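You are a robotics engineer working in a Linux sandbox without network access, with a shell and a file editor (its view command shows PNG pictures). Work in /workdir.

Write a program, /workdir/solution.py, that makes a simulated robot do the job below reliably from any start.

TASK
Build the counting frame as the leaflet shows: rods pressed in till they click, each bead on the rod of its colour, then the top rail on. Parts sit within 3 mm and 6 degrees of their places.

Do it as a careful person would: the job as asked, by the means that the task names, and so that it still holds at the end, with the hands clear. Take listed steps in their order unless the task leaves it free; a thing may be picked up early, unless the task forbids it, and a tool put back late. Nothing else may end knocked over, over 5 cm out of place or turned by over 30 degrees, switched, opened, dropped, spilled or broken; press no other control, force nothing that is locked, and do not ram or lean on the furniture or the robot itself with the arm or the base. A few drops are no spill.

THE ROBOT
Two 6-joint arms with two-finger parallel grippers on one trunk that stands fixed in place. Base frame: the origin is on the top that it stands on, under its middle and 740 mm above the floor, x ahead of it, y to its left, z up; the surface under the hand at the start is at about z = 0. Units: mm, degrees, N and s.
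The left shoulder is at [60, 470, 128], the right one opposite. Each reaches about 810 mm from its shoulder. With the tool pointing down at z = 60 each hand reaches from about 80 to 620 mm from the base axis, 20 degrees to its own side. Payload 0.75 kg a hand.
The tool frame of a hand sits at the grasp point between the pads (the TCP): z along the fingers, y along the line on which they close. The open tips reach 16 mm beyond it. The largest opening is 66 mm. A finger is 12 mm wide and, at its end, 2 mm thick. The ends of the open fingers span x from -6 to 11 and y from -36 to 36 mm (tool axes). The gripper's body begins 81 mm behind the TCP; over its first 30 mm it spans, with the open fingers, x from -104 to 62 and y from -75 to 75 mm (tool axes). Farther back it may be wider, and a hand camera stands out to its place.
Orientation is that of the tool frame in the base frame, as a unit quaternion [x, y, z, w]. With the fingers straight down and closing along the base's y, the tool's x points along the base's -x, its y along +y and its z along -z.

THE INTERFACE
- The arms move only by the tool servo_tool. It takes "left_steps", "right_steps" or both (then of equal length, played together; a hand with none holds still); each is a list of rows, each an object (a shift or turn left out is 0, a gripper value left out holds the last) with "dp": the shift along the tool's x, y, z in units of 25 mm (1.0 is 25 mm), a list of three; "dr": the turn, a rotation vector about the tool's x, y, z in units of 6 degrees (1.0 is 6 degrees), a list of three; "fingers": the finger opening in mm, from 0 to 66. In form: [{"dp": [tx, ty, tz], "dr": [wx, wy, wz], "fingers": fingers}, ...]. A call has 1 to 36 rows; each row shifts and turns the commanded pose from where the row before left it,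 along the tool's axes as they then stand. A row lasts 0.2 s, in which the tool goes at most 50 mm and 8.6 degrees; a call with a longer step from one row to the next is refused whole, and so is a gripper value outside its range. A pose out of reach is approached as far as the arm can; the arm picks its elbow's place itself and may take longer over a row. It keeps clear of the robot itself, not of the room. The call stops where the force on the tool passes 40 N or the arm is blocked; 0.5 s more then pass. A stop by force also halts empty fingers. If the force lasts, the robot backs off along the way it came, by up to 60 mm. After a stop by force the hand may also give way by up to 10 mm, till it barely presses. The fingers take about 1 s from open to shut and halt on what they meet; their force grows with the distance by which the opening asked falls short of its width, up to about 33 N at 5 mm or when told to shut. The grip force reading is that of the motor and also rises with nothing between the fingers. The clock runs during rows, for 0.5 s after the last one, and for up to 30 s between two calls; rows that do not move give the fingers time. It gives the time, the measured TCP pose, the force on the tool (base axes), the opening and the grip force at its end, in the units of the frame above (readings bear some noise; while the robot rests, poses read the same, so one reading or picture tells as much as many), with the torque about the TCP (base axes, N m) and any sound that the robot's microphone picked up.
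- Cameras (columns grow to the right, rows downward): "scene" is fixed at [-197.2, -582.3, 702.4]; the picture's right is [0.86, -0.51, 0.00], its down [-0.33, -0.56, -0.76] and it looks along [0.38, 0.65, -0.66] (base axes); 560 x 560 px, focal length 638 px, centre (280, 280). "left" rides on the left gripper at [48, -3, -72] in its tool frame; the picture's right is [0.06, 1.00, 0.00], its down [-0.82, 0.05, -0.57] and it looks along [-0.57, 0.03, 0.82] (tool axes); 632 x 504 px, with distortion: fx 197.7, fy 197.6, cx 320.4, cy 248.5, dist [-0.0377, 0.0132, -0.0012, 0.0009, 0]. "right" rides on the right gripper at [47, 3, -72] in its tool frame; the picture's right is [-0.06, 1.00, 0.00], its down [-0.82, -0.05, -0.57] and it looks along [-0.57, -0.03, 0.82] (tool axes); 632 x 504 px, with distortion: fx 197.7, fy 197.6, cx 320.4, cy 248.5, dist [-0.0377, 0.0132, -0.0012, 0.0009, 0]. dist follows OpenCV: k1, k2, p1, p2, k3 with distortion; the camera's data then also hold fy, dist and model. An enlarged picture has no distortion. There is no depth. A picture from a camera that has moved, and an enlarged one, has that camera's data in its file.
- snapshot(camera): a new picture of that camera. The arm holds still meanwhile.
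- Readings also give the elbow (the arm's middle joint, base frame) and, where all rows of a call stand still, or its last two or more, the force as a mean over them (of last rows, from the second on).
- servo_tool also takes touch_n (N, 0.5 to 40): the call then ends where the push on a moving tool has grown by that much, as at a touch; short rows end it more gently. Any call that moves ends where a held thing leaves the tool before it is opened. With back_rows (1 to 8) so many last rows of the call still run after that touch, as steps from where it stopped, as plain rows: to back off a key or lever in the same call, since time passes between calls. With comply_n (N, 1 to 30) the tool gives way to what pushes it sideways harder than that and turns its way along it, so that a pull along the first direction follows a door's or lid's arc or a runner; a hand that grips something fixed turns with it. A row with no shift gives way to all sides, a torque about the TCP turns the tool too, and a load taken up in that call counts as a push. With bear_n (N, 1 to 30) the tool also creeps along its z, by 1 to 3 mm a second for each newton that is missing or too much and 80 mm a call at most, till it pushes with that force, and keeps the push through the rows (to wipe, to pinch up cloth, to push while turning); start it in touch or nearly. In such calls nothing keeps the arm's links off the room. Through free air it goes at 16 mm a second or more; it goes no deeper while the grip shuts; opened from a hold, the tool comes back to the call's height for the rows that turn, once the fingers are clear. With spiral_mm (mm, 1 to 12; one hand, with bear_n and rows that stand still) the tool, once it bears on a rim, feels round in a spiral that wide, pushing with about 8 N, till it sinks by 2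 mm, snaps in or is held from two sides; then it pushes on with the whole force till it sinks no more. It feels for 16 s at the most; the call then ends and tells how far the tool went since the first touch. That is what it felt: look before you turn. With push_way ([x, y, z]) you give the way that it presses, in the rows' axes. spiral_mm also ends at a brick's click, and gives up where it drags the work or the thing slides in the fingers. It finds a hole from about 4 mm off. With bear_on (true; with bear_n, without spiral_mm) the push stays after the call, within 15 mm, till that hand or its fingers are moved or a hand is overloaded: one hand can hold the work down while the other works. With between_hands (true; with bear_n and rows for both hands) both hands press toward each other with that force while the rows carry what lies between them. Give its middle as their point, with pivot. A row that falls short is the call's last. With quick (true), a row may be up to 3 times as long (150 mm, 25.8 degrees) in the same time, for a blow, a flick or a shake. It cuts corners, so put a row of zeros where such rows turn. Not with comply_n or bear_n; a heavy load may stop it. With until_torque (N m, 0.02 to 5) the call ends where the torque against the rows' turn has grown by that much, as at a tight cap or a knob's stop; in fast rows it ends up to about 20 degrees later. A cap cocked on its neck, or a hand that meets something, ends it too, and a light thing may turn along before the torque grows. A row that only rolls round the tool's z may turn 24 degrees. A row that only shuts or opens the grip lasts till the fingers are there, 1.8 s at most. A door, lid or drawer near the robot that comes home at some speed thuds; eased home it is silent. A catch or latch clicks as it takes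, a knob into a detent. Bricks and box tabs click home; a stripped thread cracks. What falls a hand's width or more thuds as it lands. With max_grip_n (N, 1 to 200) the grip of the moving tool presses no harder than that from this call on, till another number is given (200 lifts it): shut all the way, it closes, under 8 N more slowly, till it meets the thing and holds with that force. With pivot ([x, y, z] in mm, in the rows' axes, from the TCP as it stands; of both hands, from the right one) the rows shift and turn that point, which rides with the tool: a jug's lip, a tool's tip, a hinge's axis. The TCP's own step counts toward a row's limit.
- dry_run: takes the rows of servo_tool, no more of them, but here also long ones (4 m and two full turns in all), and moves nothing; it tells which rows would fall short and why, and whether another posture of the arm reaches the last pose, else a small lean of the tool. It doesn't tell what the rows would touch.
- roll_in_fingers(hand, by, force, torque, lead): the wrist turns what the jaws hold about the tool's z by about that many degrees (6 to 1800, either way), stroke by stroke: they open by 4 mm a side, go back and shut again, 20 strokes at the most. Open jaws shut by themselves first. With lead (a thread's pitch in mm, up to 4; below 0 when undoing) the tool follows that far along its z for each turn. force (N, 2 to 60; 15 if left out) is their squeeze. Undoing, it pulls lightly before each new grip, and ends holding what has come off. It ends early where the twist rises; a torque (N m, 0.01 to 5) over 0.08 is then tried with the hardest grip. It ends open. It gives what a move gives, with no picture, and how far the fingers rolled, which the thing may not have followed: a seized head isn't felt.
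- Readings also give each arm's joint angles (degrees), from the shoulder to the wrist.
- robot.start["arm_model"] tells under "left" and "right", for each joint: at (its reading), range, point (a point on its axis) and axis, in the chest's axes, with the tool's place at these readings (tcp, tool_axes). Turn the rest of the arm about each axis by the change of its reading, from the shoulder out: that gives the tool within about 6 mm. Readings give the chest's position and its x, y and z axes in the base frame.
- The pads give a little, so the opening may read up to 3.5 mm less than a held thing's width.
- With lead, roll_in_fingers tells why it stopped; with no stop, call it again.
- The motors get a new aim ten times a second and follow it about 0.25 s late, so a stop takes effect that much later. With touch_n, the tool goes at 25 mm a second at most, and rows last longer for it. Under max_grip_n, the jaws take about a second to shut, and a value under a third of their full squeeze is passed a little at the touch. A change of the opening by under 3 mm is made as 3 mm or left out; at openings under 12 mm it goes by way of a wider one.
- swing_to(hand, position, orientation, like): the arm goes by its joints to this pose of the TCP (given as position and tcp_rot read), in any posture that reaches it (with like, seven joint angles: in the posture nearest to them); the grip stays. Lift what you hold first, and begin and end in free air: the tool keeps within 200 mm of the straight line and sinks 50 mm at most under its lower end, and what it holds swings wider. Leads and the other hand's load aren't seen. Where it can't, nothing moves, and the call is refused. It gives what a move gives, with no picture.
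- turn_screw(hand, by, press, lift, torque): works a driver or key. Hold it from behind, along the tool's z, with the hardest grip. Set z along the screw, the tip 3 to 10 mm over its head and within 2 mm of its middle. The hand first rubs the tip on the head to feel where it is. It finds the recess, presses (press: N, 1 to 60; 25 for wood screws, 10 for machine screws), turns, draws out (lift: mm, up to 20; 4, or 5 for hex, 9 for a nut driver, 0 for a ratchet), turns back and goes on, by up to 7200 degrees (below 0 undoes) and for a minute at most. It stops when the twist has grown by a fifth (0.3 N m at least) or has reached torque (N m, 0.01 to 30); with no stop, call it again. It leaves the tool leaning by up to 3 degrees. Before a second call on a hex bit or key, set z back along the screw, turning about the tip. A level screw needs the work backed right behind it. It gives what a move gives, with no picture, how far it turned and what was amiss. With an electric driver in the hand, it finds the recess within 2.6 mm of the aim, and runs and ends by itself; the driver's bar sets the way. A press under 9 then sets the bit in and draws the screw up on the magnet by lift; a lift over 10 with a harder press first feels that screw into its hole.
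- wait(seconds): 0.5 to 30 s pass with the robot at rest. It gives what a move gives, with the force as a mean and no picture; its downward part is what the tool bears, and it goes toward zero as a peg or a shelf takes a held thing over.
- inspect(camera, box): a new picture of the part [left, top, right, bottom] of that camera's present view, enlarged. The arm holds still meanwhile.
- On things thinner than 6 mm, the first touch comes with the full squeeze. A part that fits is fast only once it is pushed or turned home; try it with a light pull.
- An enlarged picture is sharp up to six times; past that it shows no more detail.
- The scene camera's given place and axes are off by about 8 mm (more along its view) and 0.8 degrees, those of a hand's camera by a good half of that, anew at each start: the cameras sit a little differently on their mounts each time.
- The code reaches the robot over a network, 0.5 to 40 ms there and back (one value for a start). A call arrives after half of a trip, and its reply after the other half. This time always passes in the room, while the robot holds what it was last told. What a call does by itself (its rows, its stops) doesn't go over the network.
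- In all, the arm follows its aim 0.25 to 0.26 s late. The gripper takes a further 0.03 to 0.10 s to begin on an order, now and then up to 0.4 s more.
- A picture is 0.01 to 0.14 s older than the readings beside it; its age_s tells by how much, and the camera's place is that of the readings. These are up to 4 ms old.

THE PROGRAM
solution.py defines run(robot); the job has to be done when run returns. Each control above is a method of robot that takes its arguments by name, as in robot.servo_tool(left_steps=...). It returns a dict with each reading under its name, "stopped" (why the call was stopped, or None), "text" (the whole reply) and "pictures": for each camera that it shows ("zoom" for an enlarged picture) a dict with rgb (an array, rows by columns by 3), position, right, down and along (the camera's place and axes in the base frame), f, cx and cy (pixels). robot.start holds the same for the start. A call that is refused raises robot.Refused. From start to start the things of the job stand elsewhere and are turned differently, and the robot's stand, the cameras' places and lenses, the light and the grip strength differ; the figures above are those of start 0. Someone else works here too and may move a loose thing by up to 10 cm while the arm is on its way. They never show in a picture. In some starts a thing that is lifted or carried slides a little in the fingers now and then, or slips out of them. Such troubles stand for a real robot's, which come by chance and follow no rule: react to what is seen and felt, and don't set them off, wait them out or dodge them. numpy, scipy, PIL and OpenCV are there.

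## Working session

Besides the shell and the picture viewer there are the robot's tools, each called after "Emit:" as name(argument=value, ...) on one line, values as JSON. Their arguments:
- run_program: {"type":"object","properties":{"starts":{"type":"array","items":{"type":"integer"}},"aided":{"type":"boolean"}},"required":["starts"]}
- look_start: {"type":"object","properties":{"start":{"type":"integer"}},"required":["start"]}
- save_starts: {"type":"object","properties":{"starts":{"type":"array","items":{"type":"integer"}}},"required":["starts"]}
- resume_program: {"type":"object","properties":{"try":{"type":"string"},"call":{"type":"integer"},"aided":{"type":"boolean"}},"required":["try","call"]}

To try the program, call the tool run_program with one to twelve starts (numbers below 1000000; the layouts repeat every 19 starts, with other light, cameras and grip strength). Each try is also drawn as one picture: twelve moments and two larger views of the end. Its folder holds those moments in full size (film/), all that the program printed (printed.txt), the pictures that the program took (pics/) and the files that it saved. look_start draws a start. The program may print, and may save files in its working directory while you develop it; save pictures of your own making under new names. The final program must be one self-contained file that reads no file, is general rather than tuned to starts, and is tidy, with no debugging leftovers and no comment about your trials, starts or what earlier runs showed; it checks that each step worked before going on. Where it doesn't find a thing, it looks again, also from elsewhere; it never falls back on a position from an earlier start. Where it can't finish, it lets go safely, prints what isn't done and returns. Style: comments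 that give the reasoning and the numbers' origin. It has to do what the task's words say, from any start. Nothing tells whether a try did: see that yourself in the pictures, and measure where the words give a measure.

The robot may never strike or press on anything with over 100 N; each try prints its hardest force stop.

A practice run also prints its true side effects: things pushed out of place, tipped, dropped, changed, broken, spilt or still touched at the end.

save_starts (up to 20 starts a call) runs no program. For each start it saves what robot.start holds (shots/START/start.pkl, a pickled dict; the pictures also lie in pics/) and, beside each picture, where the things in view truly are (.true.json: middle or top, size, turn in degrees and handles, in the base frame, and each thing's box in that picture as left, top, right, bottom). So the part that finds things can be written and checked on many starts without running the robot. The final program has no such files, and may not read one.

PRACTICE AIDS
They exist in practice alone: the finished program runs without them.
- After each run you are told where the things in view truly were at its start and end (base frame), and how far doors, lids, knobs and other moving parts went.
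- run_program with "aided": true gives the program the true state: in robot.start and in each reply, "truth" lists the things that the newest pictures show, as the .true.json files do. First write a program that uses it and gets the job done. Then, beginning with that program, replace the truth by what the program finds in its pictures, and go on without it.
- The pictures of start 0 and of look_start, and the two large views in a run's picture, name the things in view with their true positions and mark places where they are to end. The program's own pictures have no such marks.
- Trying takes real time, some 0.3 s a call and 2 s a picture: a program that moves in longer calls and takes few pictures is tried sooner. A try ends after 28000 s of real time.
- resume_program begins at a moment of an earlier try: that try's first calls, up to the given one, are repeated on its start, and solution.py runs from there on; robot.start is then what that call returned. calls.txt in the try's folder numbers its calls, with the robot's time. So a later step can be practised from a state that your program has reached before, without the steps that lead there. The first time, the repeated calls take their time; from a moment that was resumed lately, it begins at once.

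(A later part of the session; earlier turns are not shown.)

```bash
cd /workdir && ls -la . src dev && wc -l src/*.py && cat src/10_geom.py src/20_arm.py
```

```text
.:
total 88
drwxr-xr-x  9 agent agent  4096 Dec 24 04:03 .
drwxr-xr-x 22 root  root   4096 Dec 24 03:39 ..
drwxr-xr-x  2 agent agent  4096 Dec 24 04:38 dev
-rw-r--r--  1 agent agent   742 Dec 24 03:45 mont.py
drwxr-xr-x  2 agent agent  4096 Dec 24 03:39 pics
drwxr-xr-x 26 agent agent  4096 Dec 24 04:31 runs
drwxr-xr-x 21 agent agent  4096 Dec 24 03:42 shots
-rw-r--r--  1 agent agent 44599 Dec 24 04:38 solution.py
drwxr-xr-x  2 agent agent  4096 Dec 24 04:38 src
drwxr-xr-x  3 agent agent  4096 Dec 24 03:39 start0
drwxr-xr-x  2 agent agent  4096 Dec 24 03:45 v

dev:
total 140
drwxr-xr-x 2 agent agent 4096 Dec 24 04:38 .
drwxr-xr-x 9 agent agent 4096 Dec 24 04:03 ..
-rw-r--r-- 1 agent agent 1613 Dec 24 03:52 a1.py
-rw-r--r-- 1 agent agent 1270 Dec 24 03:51 a2.py
-rw-r--r-- 1 agent agent 1492 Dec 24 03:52 a3.py
-rw-r--r-- 1 agent agent  970 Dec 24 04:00 a4.py
-rw-r--r-- 1 agent agent 1439 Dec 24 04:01 a5.py
-rw-r--r-- 1 agent agent 2341 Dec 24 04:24 aid.py
-rw-r--r-- 1 agent agent 1172 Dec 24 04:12 c1.py
-rw-r--r-- 1 agent agent 2473 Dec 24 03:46 e1.py
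-rw-r--r-- 1 agent agent 1467 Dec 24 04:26 e10.py
-rw-r--r-- 1 agent agent 2162 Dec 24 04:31 e11.py
-rw-r--r-- 1 agent agent  306 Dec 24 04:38 e12.py
-rw-r--r-- 1 agent agent 1676 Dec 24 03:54 e2.py
-rw-r--r-- 1 agent agent 1651 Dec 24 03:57 e3.py
-rw-r--r-- 1 agent agent 1676 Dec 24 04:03 e4.py
-rw-r--r-- 1 agent agent 1396 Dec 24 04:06 e5.py
-rw-r--r-- 1 agent agent 1120 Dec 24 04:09 e6.py
-rw-r--r-- 1 agent agent  852 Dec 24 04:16 e7.py
-rw-r--r-- 1 agent agent 2267 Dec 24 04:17 e8.py
-rw-r--r-- 1 agent agent 2348 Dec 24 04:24 e9.py
-rw-r--r-- 1 agent agent 1396 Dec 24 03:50 kin.py
-rw-r--r-- 1 agent agent 1363 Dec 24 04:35 lib.py
-rw-r--r-- 1 agent agent 1779 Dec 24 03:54 lib0.py
-rw-r--r-- 1 agent agent  294 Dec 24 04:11 m1.py
-rw-r--r-- 1 agent agent  483 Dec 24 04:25 mp.py
-rw-r--r-- 1 agent agent  820 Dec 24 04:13 t1.py
-rw-r--r-- 1 agent agent 2678 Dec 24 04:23 t2.py
-rw-r--r-- 1 agent agent  718 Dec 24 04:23 t3.py
-rw-r--r-- 1 agent agent  528 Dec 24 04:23 t4.py
-rw-r--r-- 1 agent agent 1941 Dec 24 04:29 t5.py
-rw-r--r-- 1 agent agent  322 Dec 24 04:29 t6.py
-rw-r--r-- 1 agent agent  973 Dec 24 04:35 t7.py
-rw-r--r-- 1 agent agent  975 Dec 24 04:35 t8.py
-rw-r--r-- 1 agent agent 4028 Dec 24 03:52 vis0.py

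src:
total 64
drwxr-xr-x 2 agent agent  4096 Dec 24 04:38 .
drwxr-xr-x 9 agent agent  4096 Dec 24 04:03 ..
-rw-r--r-- 1 agent agent  2524 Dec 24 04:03 10_geom.py
-rw-r--r-- 1 agent agent 10333 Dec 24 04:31 20_arm.py
-rw-r--r-- 1 agent agent 10352 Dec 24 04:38 30_vision.py
-rw-r--r-- 1 agent agent  4090 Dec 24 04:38 40_parts.py
-rw-r--r-- 1 agent agent  3818 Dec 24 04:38 45_find.py
-rw-r--r-- 1 agent agent  2030 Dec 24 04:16 50_room.py
-rw-r--r-- 1 agent agent  4491 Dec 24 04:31 60_hand.py
-rw-r--r-- 1 agent agent  4314 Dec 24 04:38 70_calibrate.py
   91 src/10_geom.py
  202 src/20_arm.py
  205 src/30_vision.py
   98 src/40_parts.py
   76 src/45_find.py
   43 src/50_room.py
   88 src/60_hand.py
   86 src/70_calibrate.py
  889 total
import cv2
import numpy as np
from scipy.ndimage import gaussian_filter1d
from scipy.optimize import least_squares
from scipy.spatial.transform import Rotation

# ------------------------------------------------------------------ geometry
# Lengths are in mm and angles in degrees; a pose is a 4 x 4 matrix.

UP = np.array([0.0, 0.0, 1.0])


def pose(rot=None, pos=(0, 0, 0)):
    rot = np.eye(3) if rot is None else np.asarray(rot)
    pos = np.asarray(pos, float)
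    out = np.zeros(np.broadcast_shapes(rot.shape[:-2], pos.shape[:-1]) + (4, 4))
    out[..., :3, :3], out[..., :3, 3], out[..., 3, 3] = rot, pos, 1
    return out


def inv(m):
    return np.linalg.inv(m)


def apply(m, points):
    return np.asarray(points, float) @ m[:3, :3].T + m[:3, 3]


def turn(vec):
    """Rotation matrix (or a stack of them) of a rotation vector."""
    return Rotation.from_rotvec(vec, degrees=True).as_matrix()


def turn_of(rot):
    return Rotation.from_matrix(rot).as_rotvec(degrees=True)


def nudge(x):
    """Pose of a small shift x[:3] and turn x[3:]."""
    return pose(turn(x[3:]), x[:3])


def flat(x, y, yaw, z=0.0):
    """Pose of a thing that stands level."""
    return pose(turn(UP * yaw), (x, y, z))


def shifted(m, by):
    return pose(pos=by) @ m


def yaw_of(m):
    return np.degrees(np.arctan2(m[1, 0], m[0, 0]))


def unit(v):
    return v / (np.linalg.norm(v, axis=-1, keepdims=True) + 1e-12)


def wrap(angle):
    return (angle + 180) % 360 - 180


def angle_about(axis, u, v):
    """Signed turn about axis that takes u to v."""
    along = (u @ axis) * (v @ axis)
    return np.degrees(np.arctan2(np.cross(u, v) @ axis, np.sum(u * v, -1) - along))


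def angle_between(u, v):
    return np.degrees(np.arccos(np.clip(np.sum(unit(u) * unit(v), -1), -1, 1)))


def downward(heading, lean=0.0):
    """Tool axes with the fingers down and the camera looking toward heading;
    with lean, the fingers point that far toward heading as well."""
    return turn(UP * heading) @ turn([0, -lean, 0]) @ np.diag([-1.0, 1.0, -1.0])


def between(a, b, step=25.0, swing=7.0):
    """Poses along the straight way from a (left out) to b."""
    vec = turn_of(a[:3, :3].T @ b[:3, :3])
    way = b[:3, 3] - a[:3, 3]
    count = int(max(np.linalg.norm(way) / step, np.linalg.norm(vec) / swing)) + 1
    share = np.arange(1, count + 1)[:, None] / count
    return pose(a[:3, :3] @ turn(share * vec), a[:3, 3] + share * way)


class Trouble(Exception):
    """A step did not work; the caller may look again and retry."""


# ------------------------------------------------------------------ the arms

JOINTS = [0, 1, 3, 4, 5, 6]   # the third of the seven readings has no range


class Chain:
    """Kinematics of one arm, from robot.start["arm_model"]."""

    def __init__(self, start, side):
        model = start["arm_model"][side]
        chest = pose(Rotation.from_matrix(np.array(start["chest axes"]).T).as_matrix(),
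                     start["chest position"])
        self.at = np.array(model["at"])[JOINTS]
        self.limits = np.array(model["range"])[JOINTS]
        self.points = apply(chest, np.array(model["point"])[JOINTS])
        self.axes = unit(np.array(model["axis"])[JOINTS] @ chest[:3, :3].T)
        self.home = chest @ pose(Rotation.from_matrix(np.array(model["tool_axes"]).T).as_matrix(),
                                 model["tcp"])
        self.shoulder = self.points[1]

    def spin(self, joint, angle):
        return turn(np.multiply.outer(angle - self.at[joint], self.axes[joint]))

    def forward(self, q):
        m = np.eye(4)
        for j, point in enumerate(self.points):
            rot = self.spin(j, np.asarray(q)[..., j])
            m = m @ pose(rot, point - rot @ point)
        return m @ self.home

    def inverse(self, tool):
        """Joint angles for a pose or a stack of poses, elbow up and wrist bent
        down as at the start. The three wrist axes meet in one point, so that
        point fixes the first three joints. Out of reach, the elbow comes out
        straight, which in_range refuses."""
        tools = tool.reshape(-1, 4, 4)
        shoulder, elbow, wrist = self.points[[1, 2, 4]]
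        upper, fore = np.linalg.norm(elbow - shoulder), np.linalg.norm(wrist - elbow)
        goal = (tools @ np.append(apply(inv(self.home), wrist), 1))[:, :3] - shoulder

        def inner_angle(span):
            return np.degrees(np.arccos(np.clip(
                (upper ** 2 + fore ** 2 - span ** 2) / (2 * upper * fore), -1, 1)))

        q = np.tile(self.at, (len(tools), 1))
        q[:, 0] += angle_about(self.axes[0], wrist - shoulder, goal)
        q[:, 2] += inner_angle(np.linalg.norm(wrist - shoulder)) - inner_angle(np.linalg.norm(goal, axis=1))
        folded = elbow - shoulder + self.spin(2, q[:, 2]) @ (wrist - elbow)
        q[:, 1] += angle_about(self.axes[1], folded, np.einsum("nji,nj->ni", self.spin(0, q[:, 0]), goal))
        arm = self.spin(0, q[:, 0]) @ self.spin(1, q[:, 1]) @ self.spin(2, q[:, 2])
        rest = arm.transpose(0, 2, 1) @ tools[:, :3, :3]
        home_x, _, home_z = self.home[:3, :3].T
        q[:, 3] += angle_about(self.axes[3], home_z, rest[:, :, 2])
        q[:, 4] += angle_between(wrist - elbow, rest[:, :, 2]) - angle_between(wrist - elbow, home_z)
        rest = (self.spin(3, q[:, 3]) @ self.spin(4, q[:, 4])).transpose(0, 2, 1) @ rest
        q[:, 5] += angle_about(self.axes[5], home_x, rest[:, :, 0])
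        return wrap(q).reshape(tool.shape[:-2] + (6,))

    def in_range(self, q):
        """The joints keep 5 degrees from their ends (their play is up to 3),
        and elbow and wrist stay bent, away from their singular postures."""
        inside = np.all((q > self.limits[:, 0] + 5) & (q < self.limits[:, 1] - 5), -1)
        return inside & (q[..., 2] > 22) & (q[..., 4] > 15)

    def jacobian(self, q, point=(0, 0, 0)):
        """Shift of a point of the tool and turn of the tool per degree of each joint."""
        now, moved = self.forward(q), self.forward(q + 0.01 * np.eye(6))
        shift = (moved @ np.append(point, 1))[:, :3] - apply(now, point)
        return np.hstack([shift, turn_of(moved[:, :3, :3] @ now[:3, :3].T)]).T / 0.01


class Arm:
    """One arm: its readings, its true pose, and moves that allow for its play."""

    def __init__(self, robot, side):
        self.robot, self.side = robot, side
        self.sign = 1 if side == "left" else -1
        self.chain = Chain(robot.start, side)
        self.zero = np.zeros(6)       # true minus read joint angles, set by calibrate
        self.stand = np.eye(4)        # how far the arm's foot is from its drawn place, likewise
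        self.read(robot.start)
        camera = robot.start["pictures"][side]
        axes = Rotation.from_matrix(np.array([camera[k] for k in ("right", "down", "along")]).T)
        self.mount = inv(self.chain.home) @ pose(axes.as_matrix(), camera["position"])
        self.command, self.in_step = self.q.copy(), False

    def read(self, reply):
        """Joint readings come in steps of 0.1 degrees, which is 0.9 mm at the
        hand; the TCP reading (0.1 mm) refines them."""
        self.reply = reply
        q = np.array(reply[self.side + "_joint angles"])[JOINTS]
        now = self.chain.forward(q)
        rot = Rotation.from_quat(reply[self.side + "_tcp_rot"]).as_matrix()
        miss = np.r_[reply[self.side + "_position"] - now[:3, 3], turn_of(rot @ now[:3, :3].T)]
        weight = 1 / np.array([0.1, 0.1, 0.1, 0.05, 0.05, 0.05])
        system = np.vstack([self.chain.jacobian(q) * weight[:, None], np.eye(6) / 0.04])
        self.q = q + np.linalg.lstsq(system, np.r_[miss * weight, np.zeros(6)], rcond=None)[0]
        self.width = reply[self.side + "_width"]
        self.force = np.array(reply[self.side + "_contact_force"])

    def tool_at(self, q):
        return self.stand @ self.chain.forward(q + self.zero)

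    @property
    def tool(self):
        return self.tool_at(self.q)

    def joints_for(self, tool):
        return self.chain.inverse(inv(self.stand) @ tool) - self.zero

    def reaches(self, tool):
        return self.chain.in_range(self.joints_for(tool))

    def send(self, commands, fingers=None, rest=0, **options):
        """Play joint commands as rows, one row each unless it would be too long."""
        last, rows = self.chain.forward(self.command), []
        for goal in self.chain.forward(np.array(commands)):
            for nxt in between(last, goal, step=45, swing=8.4):
                change = inv(last) @ nxt
                rows.append({"dp": (change[:3, 3] / 25).tolist(),
                             "dr": (turn_of(change[:3, :3]) / 6).tolist()})
                last = nxt
        if fingers is not None:
            rows[0]["fingers"] = float(fingers)
        rows += [{}] * rest
        for first in range(0, len(rows), 36):
            reply = self.robot.servo_tool(**{self.side + "_steps": rows[first:first + 36]}, **options)
            self.read(reply)
            if reply["stopped"] or "out of reach" in reply["text"]:
                # The robot has put its command back to about where the tool is.
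                self.command, self.in_step = self.q.copy(), False
                return False
        self.command = np.array(commands[-1])
        return True

    def lag(self, q):
        """How far friction keeps each joint behind its command while its angle
        falls (row 0) or grows (row 1). The shoulder also sags, the more the
        farther out the elbow and the hand are."""
        shoulder, elbow = self.chain.points[1:3]
        outward = self.chain.spin(0, q[0]) @ np.cross(self.chain.axes[1], UP)
        upper = self.chain.spin(0, q[0]) @ self.chain.spin(1, q[1]) @ (elbow - shoulder)
        load = (0.85 * upper + 1.3 * (self.chain.forward(q)[:3, 3] - shoulder)) @ outward / 100
        return np.array([[-0.15, -0.6 - 0.22 * load, -0.72, -0.17, -0.2, -0.15],
                         [0.15, 0.4 - 0.085 * load, -0.03, 0.1, 0.2, 0.15]])

    def get_in_step(self):
        """Rows are relative to a command that is never read out, and its tally
        here drifts; swing_to sets it outright. Midway in the play, nothing moves."""
        self.command = self.q + self.lag(self.q).mean(0)
        goal = self.chain.forward(self.command)
        self.read(self.robot.swing_to(hand=self.side, position=goal[:3, 3].tolist(),
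                                      orientation=Rotation.from_matrix(goal[:3, :3]).as_quat().tolist()))
        self.in_step = True

    def follow(self, path, **options):
        """Go through joint angles, each joint commanded ahead by its lag. A
        joint that is already in place keeps its command and so stays put."""
        reached, command, commands = self.q, self.command, []
        for q in path:
            moves = np.abs(q - reached) > 0.06
            command = np.where(moves, q + np.where(q > reached, *self.lag(q)[::-1]), command)
            reached = np.where(moves, q, reached)
            commands.append(command)
        return self.send(commands, **options)

    def trim(self, goal, point=(0, 0, 0), within=0.5, high=1.2):
        """Bring a point of the tool to where the goal pose puts it. A joint that
        slips comes to rest about a mm off at random, so waist (sideways), shoulder
        (height) and wrist (in and out) are each asked again only while they are off."""
        joints = [0, 1, 4]
        for n in range(16):
            miss = apply(goal, point) - apply(self.tool, point)
            levers = self.chain.jacobian(self.q + self.zero, point)[:3, joints]
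            change = np.linalg.solve(levers, miss)
            # The shoulder's share is let be while the height is good, so the others make up for it.
            if abs(miss[2]) < high:
                change = np.insert(np.linalg.solve(levers[:2, [0, 2]], miss[:2]), 1, 0)
            off = np.abs(change) * np.linalg.norm(levers, axis=0) > within * (1 + n / 16)
            if not off.any():
                self.trims = n
                return True
            way = np.sign(change)
            asked = self.q[joints] + change + np.where(way > 0, *self.lag(self.q)[::-1, joints])
            # One that hasn't answered yet is asked a little harder.
            asked = way * np.maximum(way * asked, way * self.command[joints] + 0.07)
            command = self.command.copy()
            command[joints] = np.where(off, asked, command[joints])
            if not self.send([command]):
                break
        self.trims = 99
        return False

    def move(self, goal, step=25.0, **options):
        """Straight move of the tool to a true pose."""
        path = self.joints_for(between(self.tool, goal, step))
        return self.follow(path, **options)

    def grip(self, opening, rest=1, **options):
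        return self.send([self.command], fingers=opening, rest=rest, **options)
```

```bash
cd /workdir && cat src/30_vision.py src/40_parts.py
```

```text
# -------------------------------------------------------------------- vision

# Hue (degrees), least and most saturation, least brightness of what is looked
# for, after the picture is balanced so that the mat has the colour MAT_RGB.
MAT_RGB = np.array([0.40, 0.50, 0.425])
COLOURS = {"mat": (85, 175, 0.10, 0.55, 0.2), "wood": (16, 40, 0.36, 0.76, 0.16),
           "red": (-15, 14, 0.55, 1.0, 0.25), "blue": (200, 250, 0.50, 1.0, 0.22),
           "yellow": (41, 62, 0.62, 1.0, 0.30), "paper": (0, 360, 0.0, 0.20, 0.62),
           "grey": (0, 360, 0.0, 0.09, 0.3)}


def white_balance(rgb):
    """Channel gains that give the mat, the only green thing, its usual colour."""
    rgb = cv2.blur(rgb.astype(np.float32) / 255, (5, 5))
    hue, saturation, value = cv2.split(cv2.cvtColor(rgb, cv2.COLOR_RGB2HSV))
    green = (hue > 85) & (hue < 175) & (saturation > 0.1) & (value > 0.15)
    return MAT_RGB / np.median(rgb[green], 0)


class Picture:
    """A picture together with the true pose of the camera that took it."""

    def __init__(self, data, camera, gains):
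        self.camera = camera
        self.focal = np.array([data["f"], data.get("fy", data["f"])])
        self.centre = np.array([data["cx"], data["cy"]]) - 0.5   # pixel middles are whole numbers here
        self.lens = np.array(data.get("dist", np.zeros(5)))
        self.rgb = (data["rgb"] * gains / 255).astype(np.float32)
        self.size = np.array(self.rgb.shape[1::-1])
        self.light = self.rgb ** 2.2   # blur shifts an edge unless it is sought in linear light
        self.hsv = cv2.cvtColor(cv2.GaussianBlur(self.rgb, (0, 0), 0.8), cv2.COLOR_RGB2HSV)

    def through_lens(self, x, y):
        k1, k2, p1, p2, k3 = self.lens
        r2 = x * x + y * y
        gain = 1 + r2 * (k1 + r2 * (k2 + r2 * k3))
        return np.stack([x * gain + 2 * p1 * x * y + p2 * (r2 + 2 * x * x),
                         y * gain + p1 * (r2 + 2 * y * y) + 2 * p2 * x * y], -1) * self.focal + self.centre

    def pixel(self, points):
        """Where points lie in the picture; what is behind the camera lands outside it."""
        p = apply(inv(self.camera), points)
        depth = np.maximum(p[..., 2], 0.4 * np.hypot(p[..., 0], p[..., 1]) + 1e-6)
        return self.through_lens(p[..., 0] / depth, p[..., 1] / depth)

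    def on_level(self, pixels, z):
        """Where the lines of sight of pixels meet the height z."""
        ray = (pixels - self.centre) / self.focal
        for _ in range(8):
            ray += (pixels - self.through_lens(ray[..., 0], ray[..., 1])) / self.focal
        ray = np.insert(ray, 2, 1, -1) @ self.camera[:3, :3].T
        return self.camera[:3, 3] + ray * (z - self.camera[2, 3]) / np.minimum(ray[..., 2:], -1e-3)

    def shows(self, pixels):
        return np.all((pixels > 4) & (pixels < self.size - 5), -1)

    def mask(self, colour):
        low, high, weak, strong, dark = COLOURS[colour]
        hue, saturation, value = cv2.split(self.hsv)
        return ((hue - low) % 360 <= high - low) & (saturation >= weak) & (saturation <= strong) & (value > dark)

    def share(self, colour, points):
        """Share of the points that show this colour."""
        if len(points) == 0:
            return 0.0
        return float(np.mean(sample(self.mask(colour).astype(np.float32), self.pixel(points)[None])))

    def edges(self, points, tangents, reach):
        """Seek the edge across each outline point, within reach (mm). Gives its
        pixel, the direction of the search and whether there is an edge."""
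        middle = self.pixel(points)
        along = unit(self.pixel(points + 0.2 * tangents) - middle)
        across = along @ np.array([[0.0, 1.0], [-1.0, 0.0]])
        span = max(1.5, reach * self.scale(points))
        steps = np.arange(-span - 3, span + 3.01, 0.25)
        line = middle[:, None] + steps[:, None] * across[:, None]
        profile = sum(sample(self.light, line + k * along[:, None]) for k in (-1.5, 0, 1.5)) / 3
        slope = np.linalg.norm(gaussian_filter1d(profile, 3.5, axis=1, order=1), axis=2)
        peaks = (slope >= np.roll(slope, 1, 1)) & (slope > np.roll(slope, -1, 1)) & (np.abs(steps) <= span)
        # The root keeps a strong edge nearby from outweighing a fair one in the right place.
        best = np.argmax(peaks * np.sqrt(slope) * np.exp(-0.7 * (steps / span) ** 2), 1)
        rows = np.arange(len(best))
        before, peak, after = (slope[rows, best + k] for k in (-1, 0, 1))
        offset = steps[best] + 0.125 * np.clip((before - after) / (before - 2 * peak + after - 1e-12), -1, 1)
        grain = 0.0002 + 0.007 * profile[rows, best].mean(1) ** 0.55   # twice the slope that grain makes
        found = peaks[rows, best] & (peak > grain) & self.shows(middle)
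        return middle + offset[:, None] * across, across, found

    def scale(self, points):
        """Pixels per mm at these points."""
        return self.focal[0] / max(20.0, np.median(apply(inv(self.camera), points)[:, 2]))


def sample(image, pixels):
    return cv2.remap(image, pixels.astype(np.float32), None, cv2.INTER_LINEAR, borderMode=cv2.BORDER_CONSTANT)


def ring(centre, radius, count=16):
    """Points and tangents of a level circle."""
    angle = np.arange(count) * 2 * np.pi / count
    out = np.stack([np.cos(angle), np.sin(angle), 0 * angle], 1)
    return np.asarray(centre, float) + radius * out, np.cross(UP, out)


def stroke(a, b, spacing=4.0):
    """Points and tangents of a straight edge."""
    a, b = np.asarray(a, float), np.asarray(b, float)
    count = max(2, int(np.linalg.norm(b - a) / spacing))
    return a + (np.arange(count)[:, None] + 0.5) / count * (b - a), np.tile(unit(b - a), (count, 1))


def silhouette(profile, eye, spacing):
    """Points and tangents of the outline of a convex turned body, seen from eye.
    profile lists its radii and heights."""
    cloud = np.vstack([ring((0, 0, z), radius, 72)[0] for radius, z in profile])
    sight = unit(cloud.mean(0) - eye)
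    plane = np.linalg.svd(sight[None])[2][1:]
    rays = cloud - eye
    hull = cloud[cv2.convexHull((rays @ plane.T / (rays @ sight)[:, None] * 1000).astype(np.float32),
                                returnPoints=False)[:, 0]]
    hull = np.vstack([hull, hull[:1]])
    # Spread the points evenly as the eye sees them.
    way = np.r_[0, np.cumsum(np.linalg.norm(np.diff(hull @ plane.T, axis=0), axis=1))]
    steps = np.arange(spacing / 2, way[-1] - 0.3, spacing)
    before, points, after = (np.stack([np.interp(steps + k, way, hull[:, i]) for i in range(3)], 1)
                             for k in (-0.3, 0, 0.3))
    return points, unit(after - before)


def joined(parts):
    return tuple(np.vstack(column) for column in zip(*parts))


class Fit:
    """Pose of a thing, found by laying its outline on the edges in a picture.

    outline(eye) gives points and tangents in the thing's own frame. slack says
    how far each of its six coordinates may be from the guess; reach, how far
    the first edges are sought."""

    def __init__(self, picture, outline, guess, slack, reach=4.0):
        x, slack = np.zeros(6), np.asarray(slack, float)
        self.pose, self.support, self.doubt = guess, 0.0, slack
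        for span in (reach, reach, reach / 2, reach / 4, 0.6):
            points, tangents = outline(apply(inv(self.pose), picture.camera[:3, 3]))
            placed = apply(self.pose, points)
            seen, across, found = picture.edges(placed, tangents @ self.pose[:3, :3].T, span)
            if found.sum() < 8:
                return
            noise = max(0.4, span * picture.scale(placed) / 4)
            # Neighbouring points err alike, so that all of them count as about 25.
            weight = np.sqrt(min(1.0, 25 / found.sum()))

            def misses(x):
                off = picture.pixel(apply(guess @ nudge(x), points[found])) - seen[found]
                return np.sum(off * across[found], 1) / noise

            def cost(x):
                miss = misses(x)
                return np.r_[weight * np.sign(miss) * np.sqrt(np.log1p(miss ** 2)), x / slack]

            result = least_squares(cost, x, x_scale=slack, max_nfev=15)
            x = result.x
            self.pose = guess @ nudge(x)
        self.hits = np.zeros(len(points), bool)
        self.hits[found] = np.abs(misses(x)) < 2
        self.support = self.hits.mean()
        self.doubt = np.sqrt(np.diag(np.linalg.inv(result.jac.T @ result.jac)))


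GRID = 2.0   # mm per cell of the maps below


def ground_map(pictures, colour, heights, middle, span):
    """Map of the table around middle: 1 where a thing of that colour stands,
    -1 on the mat, 0 where that isn't seen. A place belongs to a block only if
    the block shows at both its foot's and its top's height, which takes the
    side faces out."""
    steps = np.arange(-span, span + 1, GRID)
    places = np.stack(np.meshgrid(middle[0] + steps, middle[1] + steps), -1)
    votes = []
    for picture in pictures:
        signs = picture.mask(colour).astype(np.float32) - picture.mask("mat")
        votes.append(np.min([sample(signs, picture.pixel(np.insert(places, 2, z, -1))) for z in heights], 0))
    return (np.sum(votes, 0) / np.maximum(1, np.sum(np.abs(votes), 0))).astype(np.float32), places


def best_rectangle(ground, places, length, width, yaws=range(0, 180, 3), open_side=False):
    """Score (1 at best) and pose of the rectangle that is fullest inside and
    has the most mat around it. With open_side, what lies on its +y side doesn't count."""
    half = np.hypot(length, width) / 2 // GRID + 8
    cells = np.insert(np.stack(np.meshgrid(*[np.arange(-half, half + 1) * GRID] * 2), -1), 2, 0, -1)
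    best = (-1.0, None)
    for yaw in yaws:
        own = cells @ turn(UP * yaw)
        outside = np.maximum(np.abs(own[..., 0]) - length / 2, np.abs(own[..., 1]) - width / 2)
        rim = (outside > 0) & (outside < 12) & ~(open_side & (own[..., 1] > 0))
        full, around = (cv2.filter2D(ground, -1, (part / part.sum()).astype(np.float32),
                                     borderType=cv2.BORDER_CONSTANT) for part in (outside <= 0, rim))
        score = 0.8 * np.minimum(full, -around) + 0.1 * (full - around)
        cell = np.unravel_index(score.argmax(), score.shape)
        if score[cell] > best[0]:
            best = (float(score[cell]), flat(*places[cell], yaw))
    return best

# ----------------------------------------------------------------- the parts
# Sizes are measured on the parts. A thing's own frame has its origin in the
# middle of its underside, z up and x along its length.

PITCH = 62.0                                 # between the holes of base and rail
ROD_COLOURS = ("red", "blue", "yellow")      # the dots along the base's x
BEADS = {"red": 3, "blue": 2, "yellow": 4}   # in the leaflet's order
PAD = 11.0   # the pads pinch about 5 mm behind the fingertips, which are at z = 16


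class Shape:
    """What is the same for all parts of a kind. The fingers close along its y."""
    spins = np.arange(0, 360, 15)   # turns about z that leave it the same

    def grasp(self, lean):
        """The tool's pose in the part's frame."""
        axes = downward(0, lean)
        # Leaning, the fingertip's lower corner comes nearer to what the part lies on.
        height = max(self.grip_height, 2.5 + 6 * abs(axes[2, 0]) + (16 - PAD) * abs(axes[2, 2]))
        return pose(axes, UP * height - PAD * axes[:, 2])

    @property
    def corners(self):
        return np.array([(x, y, z) for z in (1, 0) for x, y in ((-1, -1), (1, -1), (1, 1), (-1, 1))]
                        ) * self.size * [0.5, 0.5, 1]

    @property
    def cloud(self):
        """Points all over its box."""
        lines = [np.linspace(low, high, 2 + int((high - low) / 12))
                 for low, high in zip(self.corners.min(0), self.corners.max(0))]
        return np.stack(np.meshgrid(*lines), -1).reshape(-1, 3)


class Board(Shape):
    """A wooden block with three holes in a row."""
    spins = np.array([0, 180])
    leans = (0, 10, -10, 20, -20, 30, -30, 40, -40)
    grip_height = 7.0

    def __init__(self, name, size, pitch, dots=False):
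        self.name, self.size = name, np.array(size, float)
        self.holes = np.array([[k * pitch, 0, size[2]] for k in (-1, 0, 1)])
        self.dots = self.holes - [0, 28, 0] if dots else []

    def outline(self, eye):
        top = self.corners[:4]
        return joined([stroke(a, b) for a, b in zip(top, np.roll(top, -1, 0))]
                      + [ring(dot, 6) for dot in self.dots])

    def seek(self, pictures, middle, span):
        ground = ground_map(pictures, "wood", (1, self.size[2] - 1), middle, span)
        return best_rectangle(*ground, *self.size[:2])


class Rod(Shape):
    name, size = "rod", np.array([10.0, 10.0, 124.0])
    shoulder = 108.0      # above it is the pin, 7 mm thick, that takes the rail
    sunk = 20.0           # how deep it sits in the base (21 in the block)
    grip_height = 82.0    # the fingertips stay well above the base, the palm above the pin
    leans = (0, 10, 20, 30, 40, 50, -10, -20, -30, -40, -50)

    def outline(self, eye, hidden=(0, 0)):
        """hidden is a stretch of its length that can't be seen."""
        body = silhouette([(3.8, 0), (5, 2), (5, 107)], eye, 1.5)
        pin = silhouette([(3.5, 108), (3.5, 121.5), (2.3, 124)], eye, 1.0)
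        points, tangents = joined([body, pin])
        z = points[:, 2]
        shown = ((z < 105) | (z > 112)) & ~((z >= hidden[0]) & (z < hidden[1]))
        return points[shown], tangents[shown]


class Bead(Shape):
    name, size = "bead", np.array([34.0, 34.0, 15.0])
    grip_height = 7.5
    leans = (0, 10, 20, 30)
    profile = [(10.8 + 6.2 * np.cos(angle), 7.5 + side * (1.3 + 6.2 * np.sin(angle)))
               for angle in np.linspace(0, np.pi / 2, 7) for side in (-1, 1)]

    def outline(self, eye):
        return joined([silhouette(self.profile, eye, 2.0), ring((0, 0, 14), 5.6, 20)])


BASE = Board("base", (210, 76, 28), PITCH, dots=True)
BLOCK = Board("rod block", (160, 55, 28), 50)
RAIL = Board("top rail", (170, 26, 14), PITCH)
ROD, BEAD = Rod(), Bead()


class Part:
    """A loose part. place is its pose in the room; held, its pose in the tool."""

    def __init__(self, shape, place, colour=None):
        self.shape, self.place, self.colour, self.held = shape, place, colour, None

    def __str__(self):
        return f"{self.colour} bead" if self.colour else self.shape.name
```

```bash
cd /workdir && cat src/45_find.py src/50_room.py src/60_hand.py src/70_calibrate.py
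```

```text
# -------------------------------------------------------------- finding things

LEVEL = (20, 20, 1.5, 0.4, 0.4, 8)   # slack of a thing that lies flat; z and tilt allow for the arm


def levelled(fit, point, z=0.0):
    """The fitted pose without its tilt, kept the same at this point of the thing."""
    place = flat(0, 0, yaw_of(fit.pose), z)
    return shifted(place, (apply(fit.pose, point) - apply(place, point)) * [1, 1, 0])


def board_fit(picture, board, guess, slack=LEVEL, reach=6.0):
    """Fit of a board, or None if it isn't there. Its long edges would also fit
    if it had been slid along them, so its ends count too, and no mat may show on it."""
    fit = Fit(picture, board.outline, guess, slack, reach)
    if fit.support < 0.2:
        return None
    crosswise = np.abs(board.outline(None)[1][:, 1]) > 0.7
    face = board.cloud[board.cloud[:, 2] == board.size[2]] * (1 - 6 / board.size * [1, 1, 0])
    shown = picture.shows(picture.pixel(apply(fit.pose, face)))
    face = apply(fit.pose, face[shown])
    if fit.hits[crosswise].sum() < 5 or picture.share("mat", face) > 0.05 or picture.share("wood", face) < 0.25:
        return None
    return fit


def dots_seen(picture, base):
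    """How many of the base's dots show their own colour."""
    return sum(picture.share(colour, ring(dot, 3, 8)[0])
               for colour, dot in zip(ROD_COLOURS, apply(base, BASE.dots)))


def find_board(pictures, board, middle=(250, 30), span=480):
    """Pose of a board, or None. The base is turned the way that its dots say."""
    score, guess = board.seek(pictures, middle, span)
    if score < 0.4:
        return None
    if board is BASE:
        ways = [guess @ flat(0, 0, half_turn) for half_turn in (0, 180)]
        guess = max(ways, key=lambda way: sum(dots_seen(picture, way) for picture in pictures))
    fits = [fit for picture in pictures if (fit := board_fit(picture, board, guess))]
    best = max(fits, key=lambda fit: fit.support - fit.doubt[:2].max(), default=None)
    return levelled(best, (0, 0, board.size[2])) if best and best.support > 0.5 else None


def find_beads(picture, colour):
    """Fits of the beads of one colour. Their size tells them from the dots and
    labels on the base; their round outline, from the drawings on the leaflet."""
    count, labels, boxes, _ = cv2.connectedComponentsWithStats(picture.mask(colour).astype(np.uint8))
    fits = []
    for label in np.flatnonzero(boxes[1:, cv2.CC_STAT_AREA] > 40) + 1:
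        hull = cv2.convexHull(np.argwhere(labels == label)[:, ::-1].astype(np.float32))[:, 0]
        tried = []
        for level in (3, 28):   # in the tray or on the mat; on the base or the block
            middle, sides, _ = cv2.minAreaRect(picture.on_level(hull, level + 7.5)[:, :2].astype(np.float32))
            if 20 < min(sides) and max(sides) < 46:
                fit = Fit(picture, BEAD.outline, flat(*middle, 0, level), (6, 6, 3, 3, 3, 0.01), 4)
                if fit.support > 0.6 and picture.share(colour, apply(fit.pose, ring((0, 0, 14), 11)[0])) > 0.5:
                    tried.append((abs(fit.pose[2, 3] - level), fit))
        if tried:
            fits.append(min(tried, key=lambda entry: entry[0])[1])
    return fits


def find_tray(pictures):
    score, place = best_rectangle(*ground_map(pictures, "grey", (11,), (250, -30), 450), 190, 190, range(0, 90, 3))
    return place if score > 0.4 else None


def find_leaflet(pictures):
    """Pose of the middle of the leaflet's front edge, y pointing to its back. It
    faces the robot; the edge is where 420 mm of paper meet the mat."""
    score, place = best_rectangle(*ground_map(pictures, "paper", (0,), (450, 0), 430), 420, 24,
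                                  range(-130, -49, 2), open_side=True)
    return place @ flat(0, -12, 0) if score > 0.3 else None

# ------------------------------------------------------------ what is in the way

def hand_points(opening):
    """Points on the surface of the gripper, in its tool frame. The fingers grow
    from 12 x 2 mm at their tips to 60 x 42 mm at the body."""
    points = []
    for z in np.arange(16, -81, -9.5):
        half, thick = min(30, 6 + 0.34 * (16 - z)), 2 + 0.41 * (16 - z)
        points += [(x, side * (opening / 2 + out), z) for side in (-1, 1) for out in (0, thick / 2, thick)
                   for x in np.linspace(-half, half, 2 + int(half / 6))]
    points += [(x, y, -81) for x in np.linspace(-104, 62, 13) for y in np.linspace(-75, 75, 12)]
    points += [(x, y, -68) for x in (42, 52, 62) for y in (-12, 0, 12)]      # the camera
    points += [(x, y, z) for x in (-110, 0, 62) for y in (-50, 50) for z in (-130, -190)]
    return np.array(points, float)


class Room:
    """Everything that the hand must keep off, as boxes."""

    def __init__(self):
        self.boxes = {}
        self.put("mast foot", np.eye(4), (104, 104, 130))
        self.put("mast", flat(-130, 0, 0), (300, 70, 900))
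        for sign in (-1, 1):
            self.put(f"arm foot {sign}", flat(30, sign * 470, 0), (270, 210, 90))

    def put(self, name, place, size):
        """place is the middle of the box's underside."""
        self.boxes[name] = (inv(place @ pose(pos=(0, 0, size[2] / 2))), np.array(size) / 2)

    def drop(self, name):
        self.boxes.pop(name, None)

    def gap(self, tools, points, skip=()):
        """Least distance of points of the tool from the boxes and the table, for each pose."""
        tools = tools.reshape(-1, 4, 4)
        world = points @ tools[:, :3, :3].transpose(0, 2, 1) + tools[:, None, :3, 3]
        gap = world[..., 2].min(1) if "table" not in skip else np.full(len(tools), np.inf)
        for name, (to_box, half) in self.boxes.items():
            if name not in skip:
                gap = np.minimum(gap, (np.abs(apply(to_box, world)) - half).max(2).min(1))
        return gap

# ------------------------------------------------------------------ the hands

class Hand(Arm):
    """An arm with its camera, that finds its way round the things in the room."""

    def __init__(self, robot, side, room):
        super().__init__(robot, side)
        self.room = room
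        self.view = robot.start["pictures"][side]
        self.gains = white_balance(self.view["rgb"])
        self.whole = Picture(self.view, self.mount, self.gains)   # the view, in the tool frame
        self.load = np.zeros((0, 3))    # points of what the hand holds, in the tool frame

    def look(self, points=None, margin=10.0):
        """A picture; enlarged to these points, if any are given."""
        box = None
        if points is not None:
            own = apply(inv(self.tool), points)
            pixels, rim = self.whole.pixel(own), margin * self.whole.scale(own)
            low, high = pixels.min(0) - rim, pixels.max(0) + rim
            half = self.whole.size / 2 * np.clip(np.max((high - low) / self.whole.size), 1 / 6, 1)
            middle = np.clip((low + high) / 2, half, self.whole.size - half)
            if half[0] < self.whole.size[0] / 3:
                box = np.r_[middle - half, middle + half].round().astype(int).tolist()
        if box:
            data = self.robot.inspect(camera=self.side, box=box)["pictures"]["zoom"]
        else:
            data = self.robot.snapshot(camera=self.side)["pictures"][self.side]
        return Picture(data, self.tool @ self.mount, self.gains)

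    def sees(self, tools, points):
        """Whether all points lie between the picture's upper edge (17 degrees
        behind the tool's z) and the fingertips (25 degrees before it)."""
        ray = np.einsum("nji,nkj->nki", tools[:, :3, :3], points - tools[:, None, :3, 3]) - self.mount[:3, 3]
        ahead, aside = np.degrees(np.arctan2(-ray[..., 0], ray[..., 2])), np.abs(ray[..., 1]) / ray[..., 2]
        return np.all((ahead > -13) & (ahead < 22) & (aside < 0.8), 1)

    def gap(self, q, skip=()):
        points = np.vstack([hand_points(self.width), self.load])
        return self.room.gap(self.tool_at(q), points, skip)

    def sweep(self, a, b):
        """Joint angles from a to b, in steps that fit a row."""
        way = self.chain.forward(np.linspace(a, b, 9))
        length = np.linalg.norm(np.diff(way[:, :3, 3], axis=0), axis=1).max() * 8
        swing = np.linalg.norm(turn_of(way[1:, :3, :3] @ way[:-1, :3, :3].transpose(0, 2, 1)), axis=1).max() * 8
        return np.linspace(a, b, int(max(length / 36, swing / 7.5)) + 2)[1:]

    def ways_up(self, q):
        """Straight ways from q up to ever more room, if need be drawn back toward
        the shoulder, where the arm reaches higher."""
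        tool = self.tool_at(q)
        inward = unit((self.chain.shoulder - tool[:3, 3]) * [1, 1, 0])
        least = min(MARGIN, self.gap(q)[0] - 1)
        yield q[None], 0
        for rise in (40, 80, 130, 190, 260):
            for back in (0, 50, 100, 170):
                path = self.joints_for(between(tool, shifted(tool, UP * rise + inward * back), 30))
                if self.chain.in_range(path).all() and self.gap(path).min() > least:
                    yield np.vstack([q, path]), rise + back
                    break

    def route(self, goal):
        """Joint angles that lead to the goal's without touching anything."""
        options = sorted(((up, down, a + b) for up, a in list(self.ways_up(self.q))
                          for down, b in list(self.ways_up(goal))), key=lambda option: option[2])
        for up, down, _ in options:
            across = self.sweep(up[-1], down[-1])
            fine = np.linspace(up[-1], down[-1], 2 * len(across) + 1)
            if self.gap(fine).min() > MARGIN:
                return np.vstack([up[1:], across, down[-2::-1][:len(down) - 1]])
        raise Trouble(f"the {self.side} hand finds no free way")

    def travel(self, goal, **options):
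        """Go to a pose through free air and come to rest there."""
        for _ in range(2):
            if not self.in_step:
                self.get_in_step()
            if self.follow(self.route(self.joints_for(goal)), rest=2, **options):
                return
        raise Trouble(f"the {self.side} hand was stopped on its way: {self.reply['stopped']}")

    def park(self):
        self.travel(pose(downward(0), (290, self.sign * 440, 330)))


MARGIN = 15.0   # kept from everything while travelling; the tool trails its path by up to 10 mm

# ---------------------------------------------------------------- calibration

def facing(picture, guess, slack, reach):
    """Fit of the base, turned the way that its coloured dots say."""
    def dots_seen(place):
        dots = apply(place, BASE.dots)
        return sum(picture.share(colour, ring(dot, 3, 8)[0]) for colour, dot in zip(ROD_COLOURS, dots))

    fits = [Fit(picture, BASE.outline, guess @ flat(0, 0, half_turn), slack, reach) for half_turn in (0, 180)]
    return max(fits, key=lambda fit: fit.support + 0.2 * dots_seen(fit.pose))


def sight_base(picture, near=(250, 50), span=350):
    """Pose of the base as a camera of uncertain pose sees it, or None."""
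    score, guess = BASE.seek([picture], near, span)
    if score > 0.4:
        fit = facing(picture, guess, (30, 30, 20, 5, 5, 8), 8)
        if fit.support > 0.8:
            return Fit(picture, BASE.outline, fit.pose, (30, 30, 30, 8, 8, 8), 2).pose
    return None


def calibration_views(hand, base, count):
    """Postures that show the whole base and differ as much as can be."""
    low, high = np.array([-90, -45, -5, -70, 30, -130]), np.array([90, 50, 125, 70, 120, 130])
    low, high = np.maximum(low, hand.chain.limits[:, 0] + 8), np.minimum(high, hand.chain.limits[:, 1] - 8)
    q = np.random.default_rng(0).uniform(low, high, (60000, 6))
    tools = hand.tool_at(q)
    ray = base[:3, 3] - (tools @ hand.mount)[:, :3, 3]
    good = (hand.sees(tools, apply(base, BASE.corners * [1.15, 1.3, 1])) & hand.chain.in_range(q)
            & (angle_between(ray, -UP) < 42) & (np.linalg.norm(ray, axis=1) < 560)
            & (angle_between(tools[:, :3, 2], -UP) < 45) & (hand.sign * tools[:, 1, 3] > -130))
    q = q[good]
    q = q[hand.gap(q) > 2 * MARGIN] if len(q) else q
    chosen = [hand.q]
    for _ in range(min(count, len(q))):
        apart = np.linalg.norm((q[:, None] - chosen) * [1, 1, 1, 1, 1, 0.5], axis=2).min(1)
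        chosen.append(q[apart.argmax()])
    return sorted(chosen[1:], key=lambda view: view[5])   # the wrist's roll is the slow joint


def adjust(hand, sights, base, drawn, doubt):
    """Find the joints' zeros, the camera's seat, the arm's stand and the base's
    place from sights of the base, each a pair of joint readings and the base's
    pose in the camera. doubt says how well base is known (mm and degrees).
    Gives the base's pose and each sight's miss in mm."""
    q, seen = (np.array(column) for column in zip(*sights))
    foot = pose(pos=hand.chain.shoulder * [1, 1, 0])
    # How far each unknown usually is from its drawn value, in the order of parts().
    spread = np.r_[[1] * 3, [3] * 3, [4] * 3, [0.4] * 3, 6, 6, 1, 0.6, 0.6, doubt]

    def parts(x):
        stand = foot @ nudge(np.r_[x[12:17], 0]) @ inv(foot)
        return x[:6], drawn @ nudge(x[6:12]), stand, base @ flat(*x[17:])

    def misses(x):
        zero, mount, stand, place = parts(x)
        error = inv(place) @ stand @ hand.chain.forward(q + zero) @ mount @ seen
        middle = BASE.holes[1]
        return np.hstack([(error @ np.append(middle, 1))[:, :3] - middle, 3 * turn_of(error[:, :3, :3])])

    def cost(x):
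        return np.r_[misses(x).ravel() / 0.35, x / spread]   # sights scatter by 0.35 mm and 0.12 degrees

    x = least_squares(cost, np.zeros(20), x_scale=spread).x
    hand.zero, hand.mount, hand.stand, place = parts(x)
    hand.whole.camera = hand.mount
    return place, np.abs(misses(x)).max(1)


def calibrate(hand, base, known=False):
    """The fingertips lie up to 6 degrees from where they are read, mostly because
    each joint's zero is off. Sights of the base from several sides bring that
    down to about half a mm. Gives the base's pose."""
    drawn, sights, found = hand.mount, [], base
    doubt = (0.3, 0.3, 0.1) if known else (100, 100, 30)
    for q in calibration_views(hand, base, 8):
        hand.travel(hand.tool_at(q))
        picture = hand.look(apply(found, BASE.corners), margin=45 if len(sights) < 2 else 20)
        place = sight_base(picture, found[:2, 3], 170)
        if place is not None:
            sights.append((hand.q, inv(picture.camera) @ place))
            found, miss = adjust(hand, sights, base, drawn, doubt)
    print(hand.side, 'cal', len(sights), hand.zero, hand.mount[:3, 3], found[:2, 3], yaw_of(found), miss)
    return found
```

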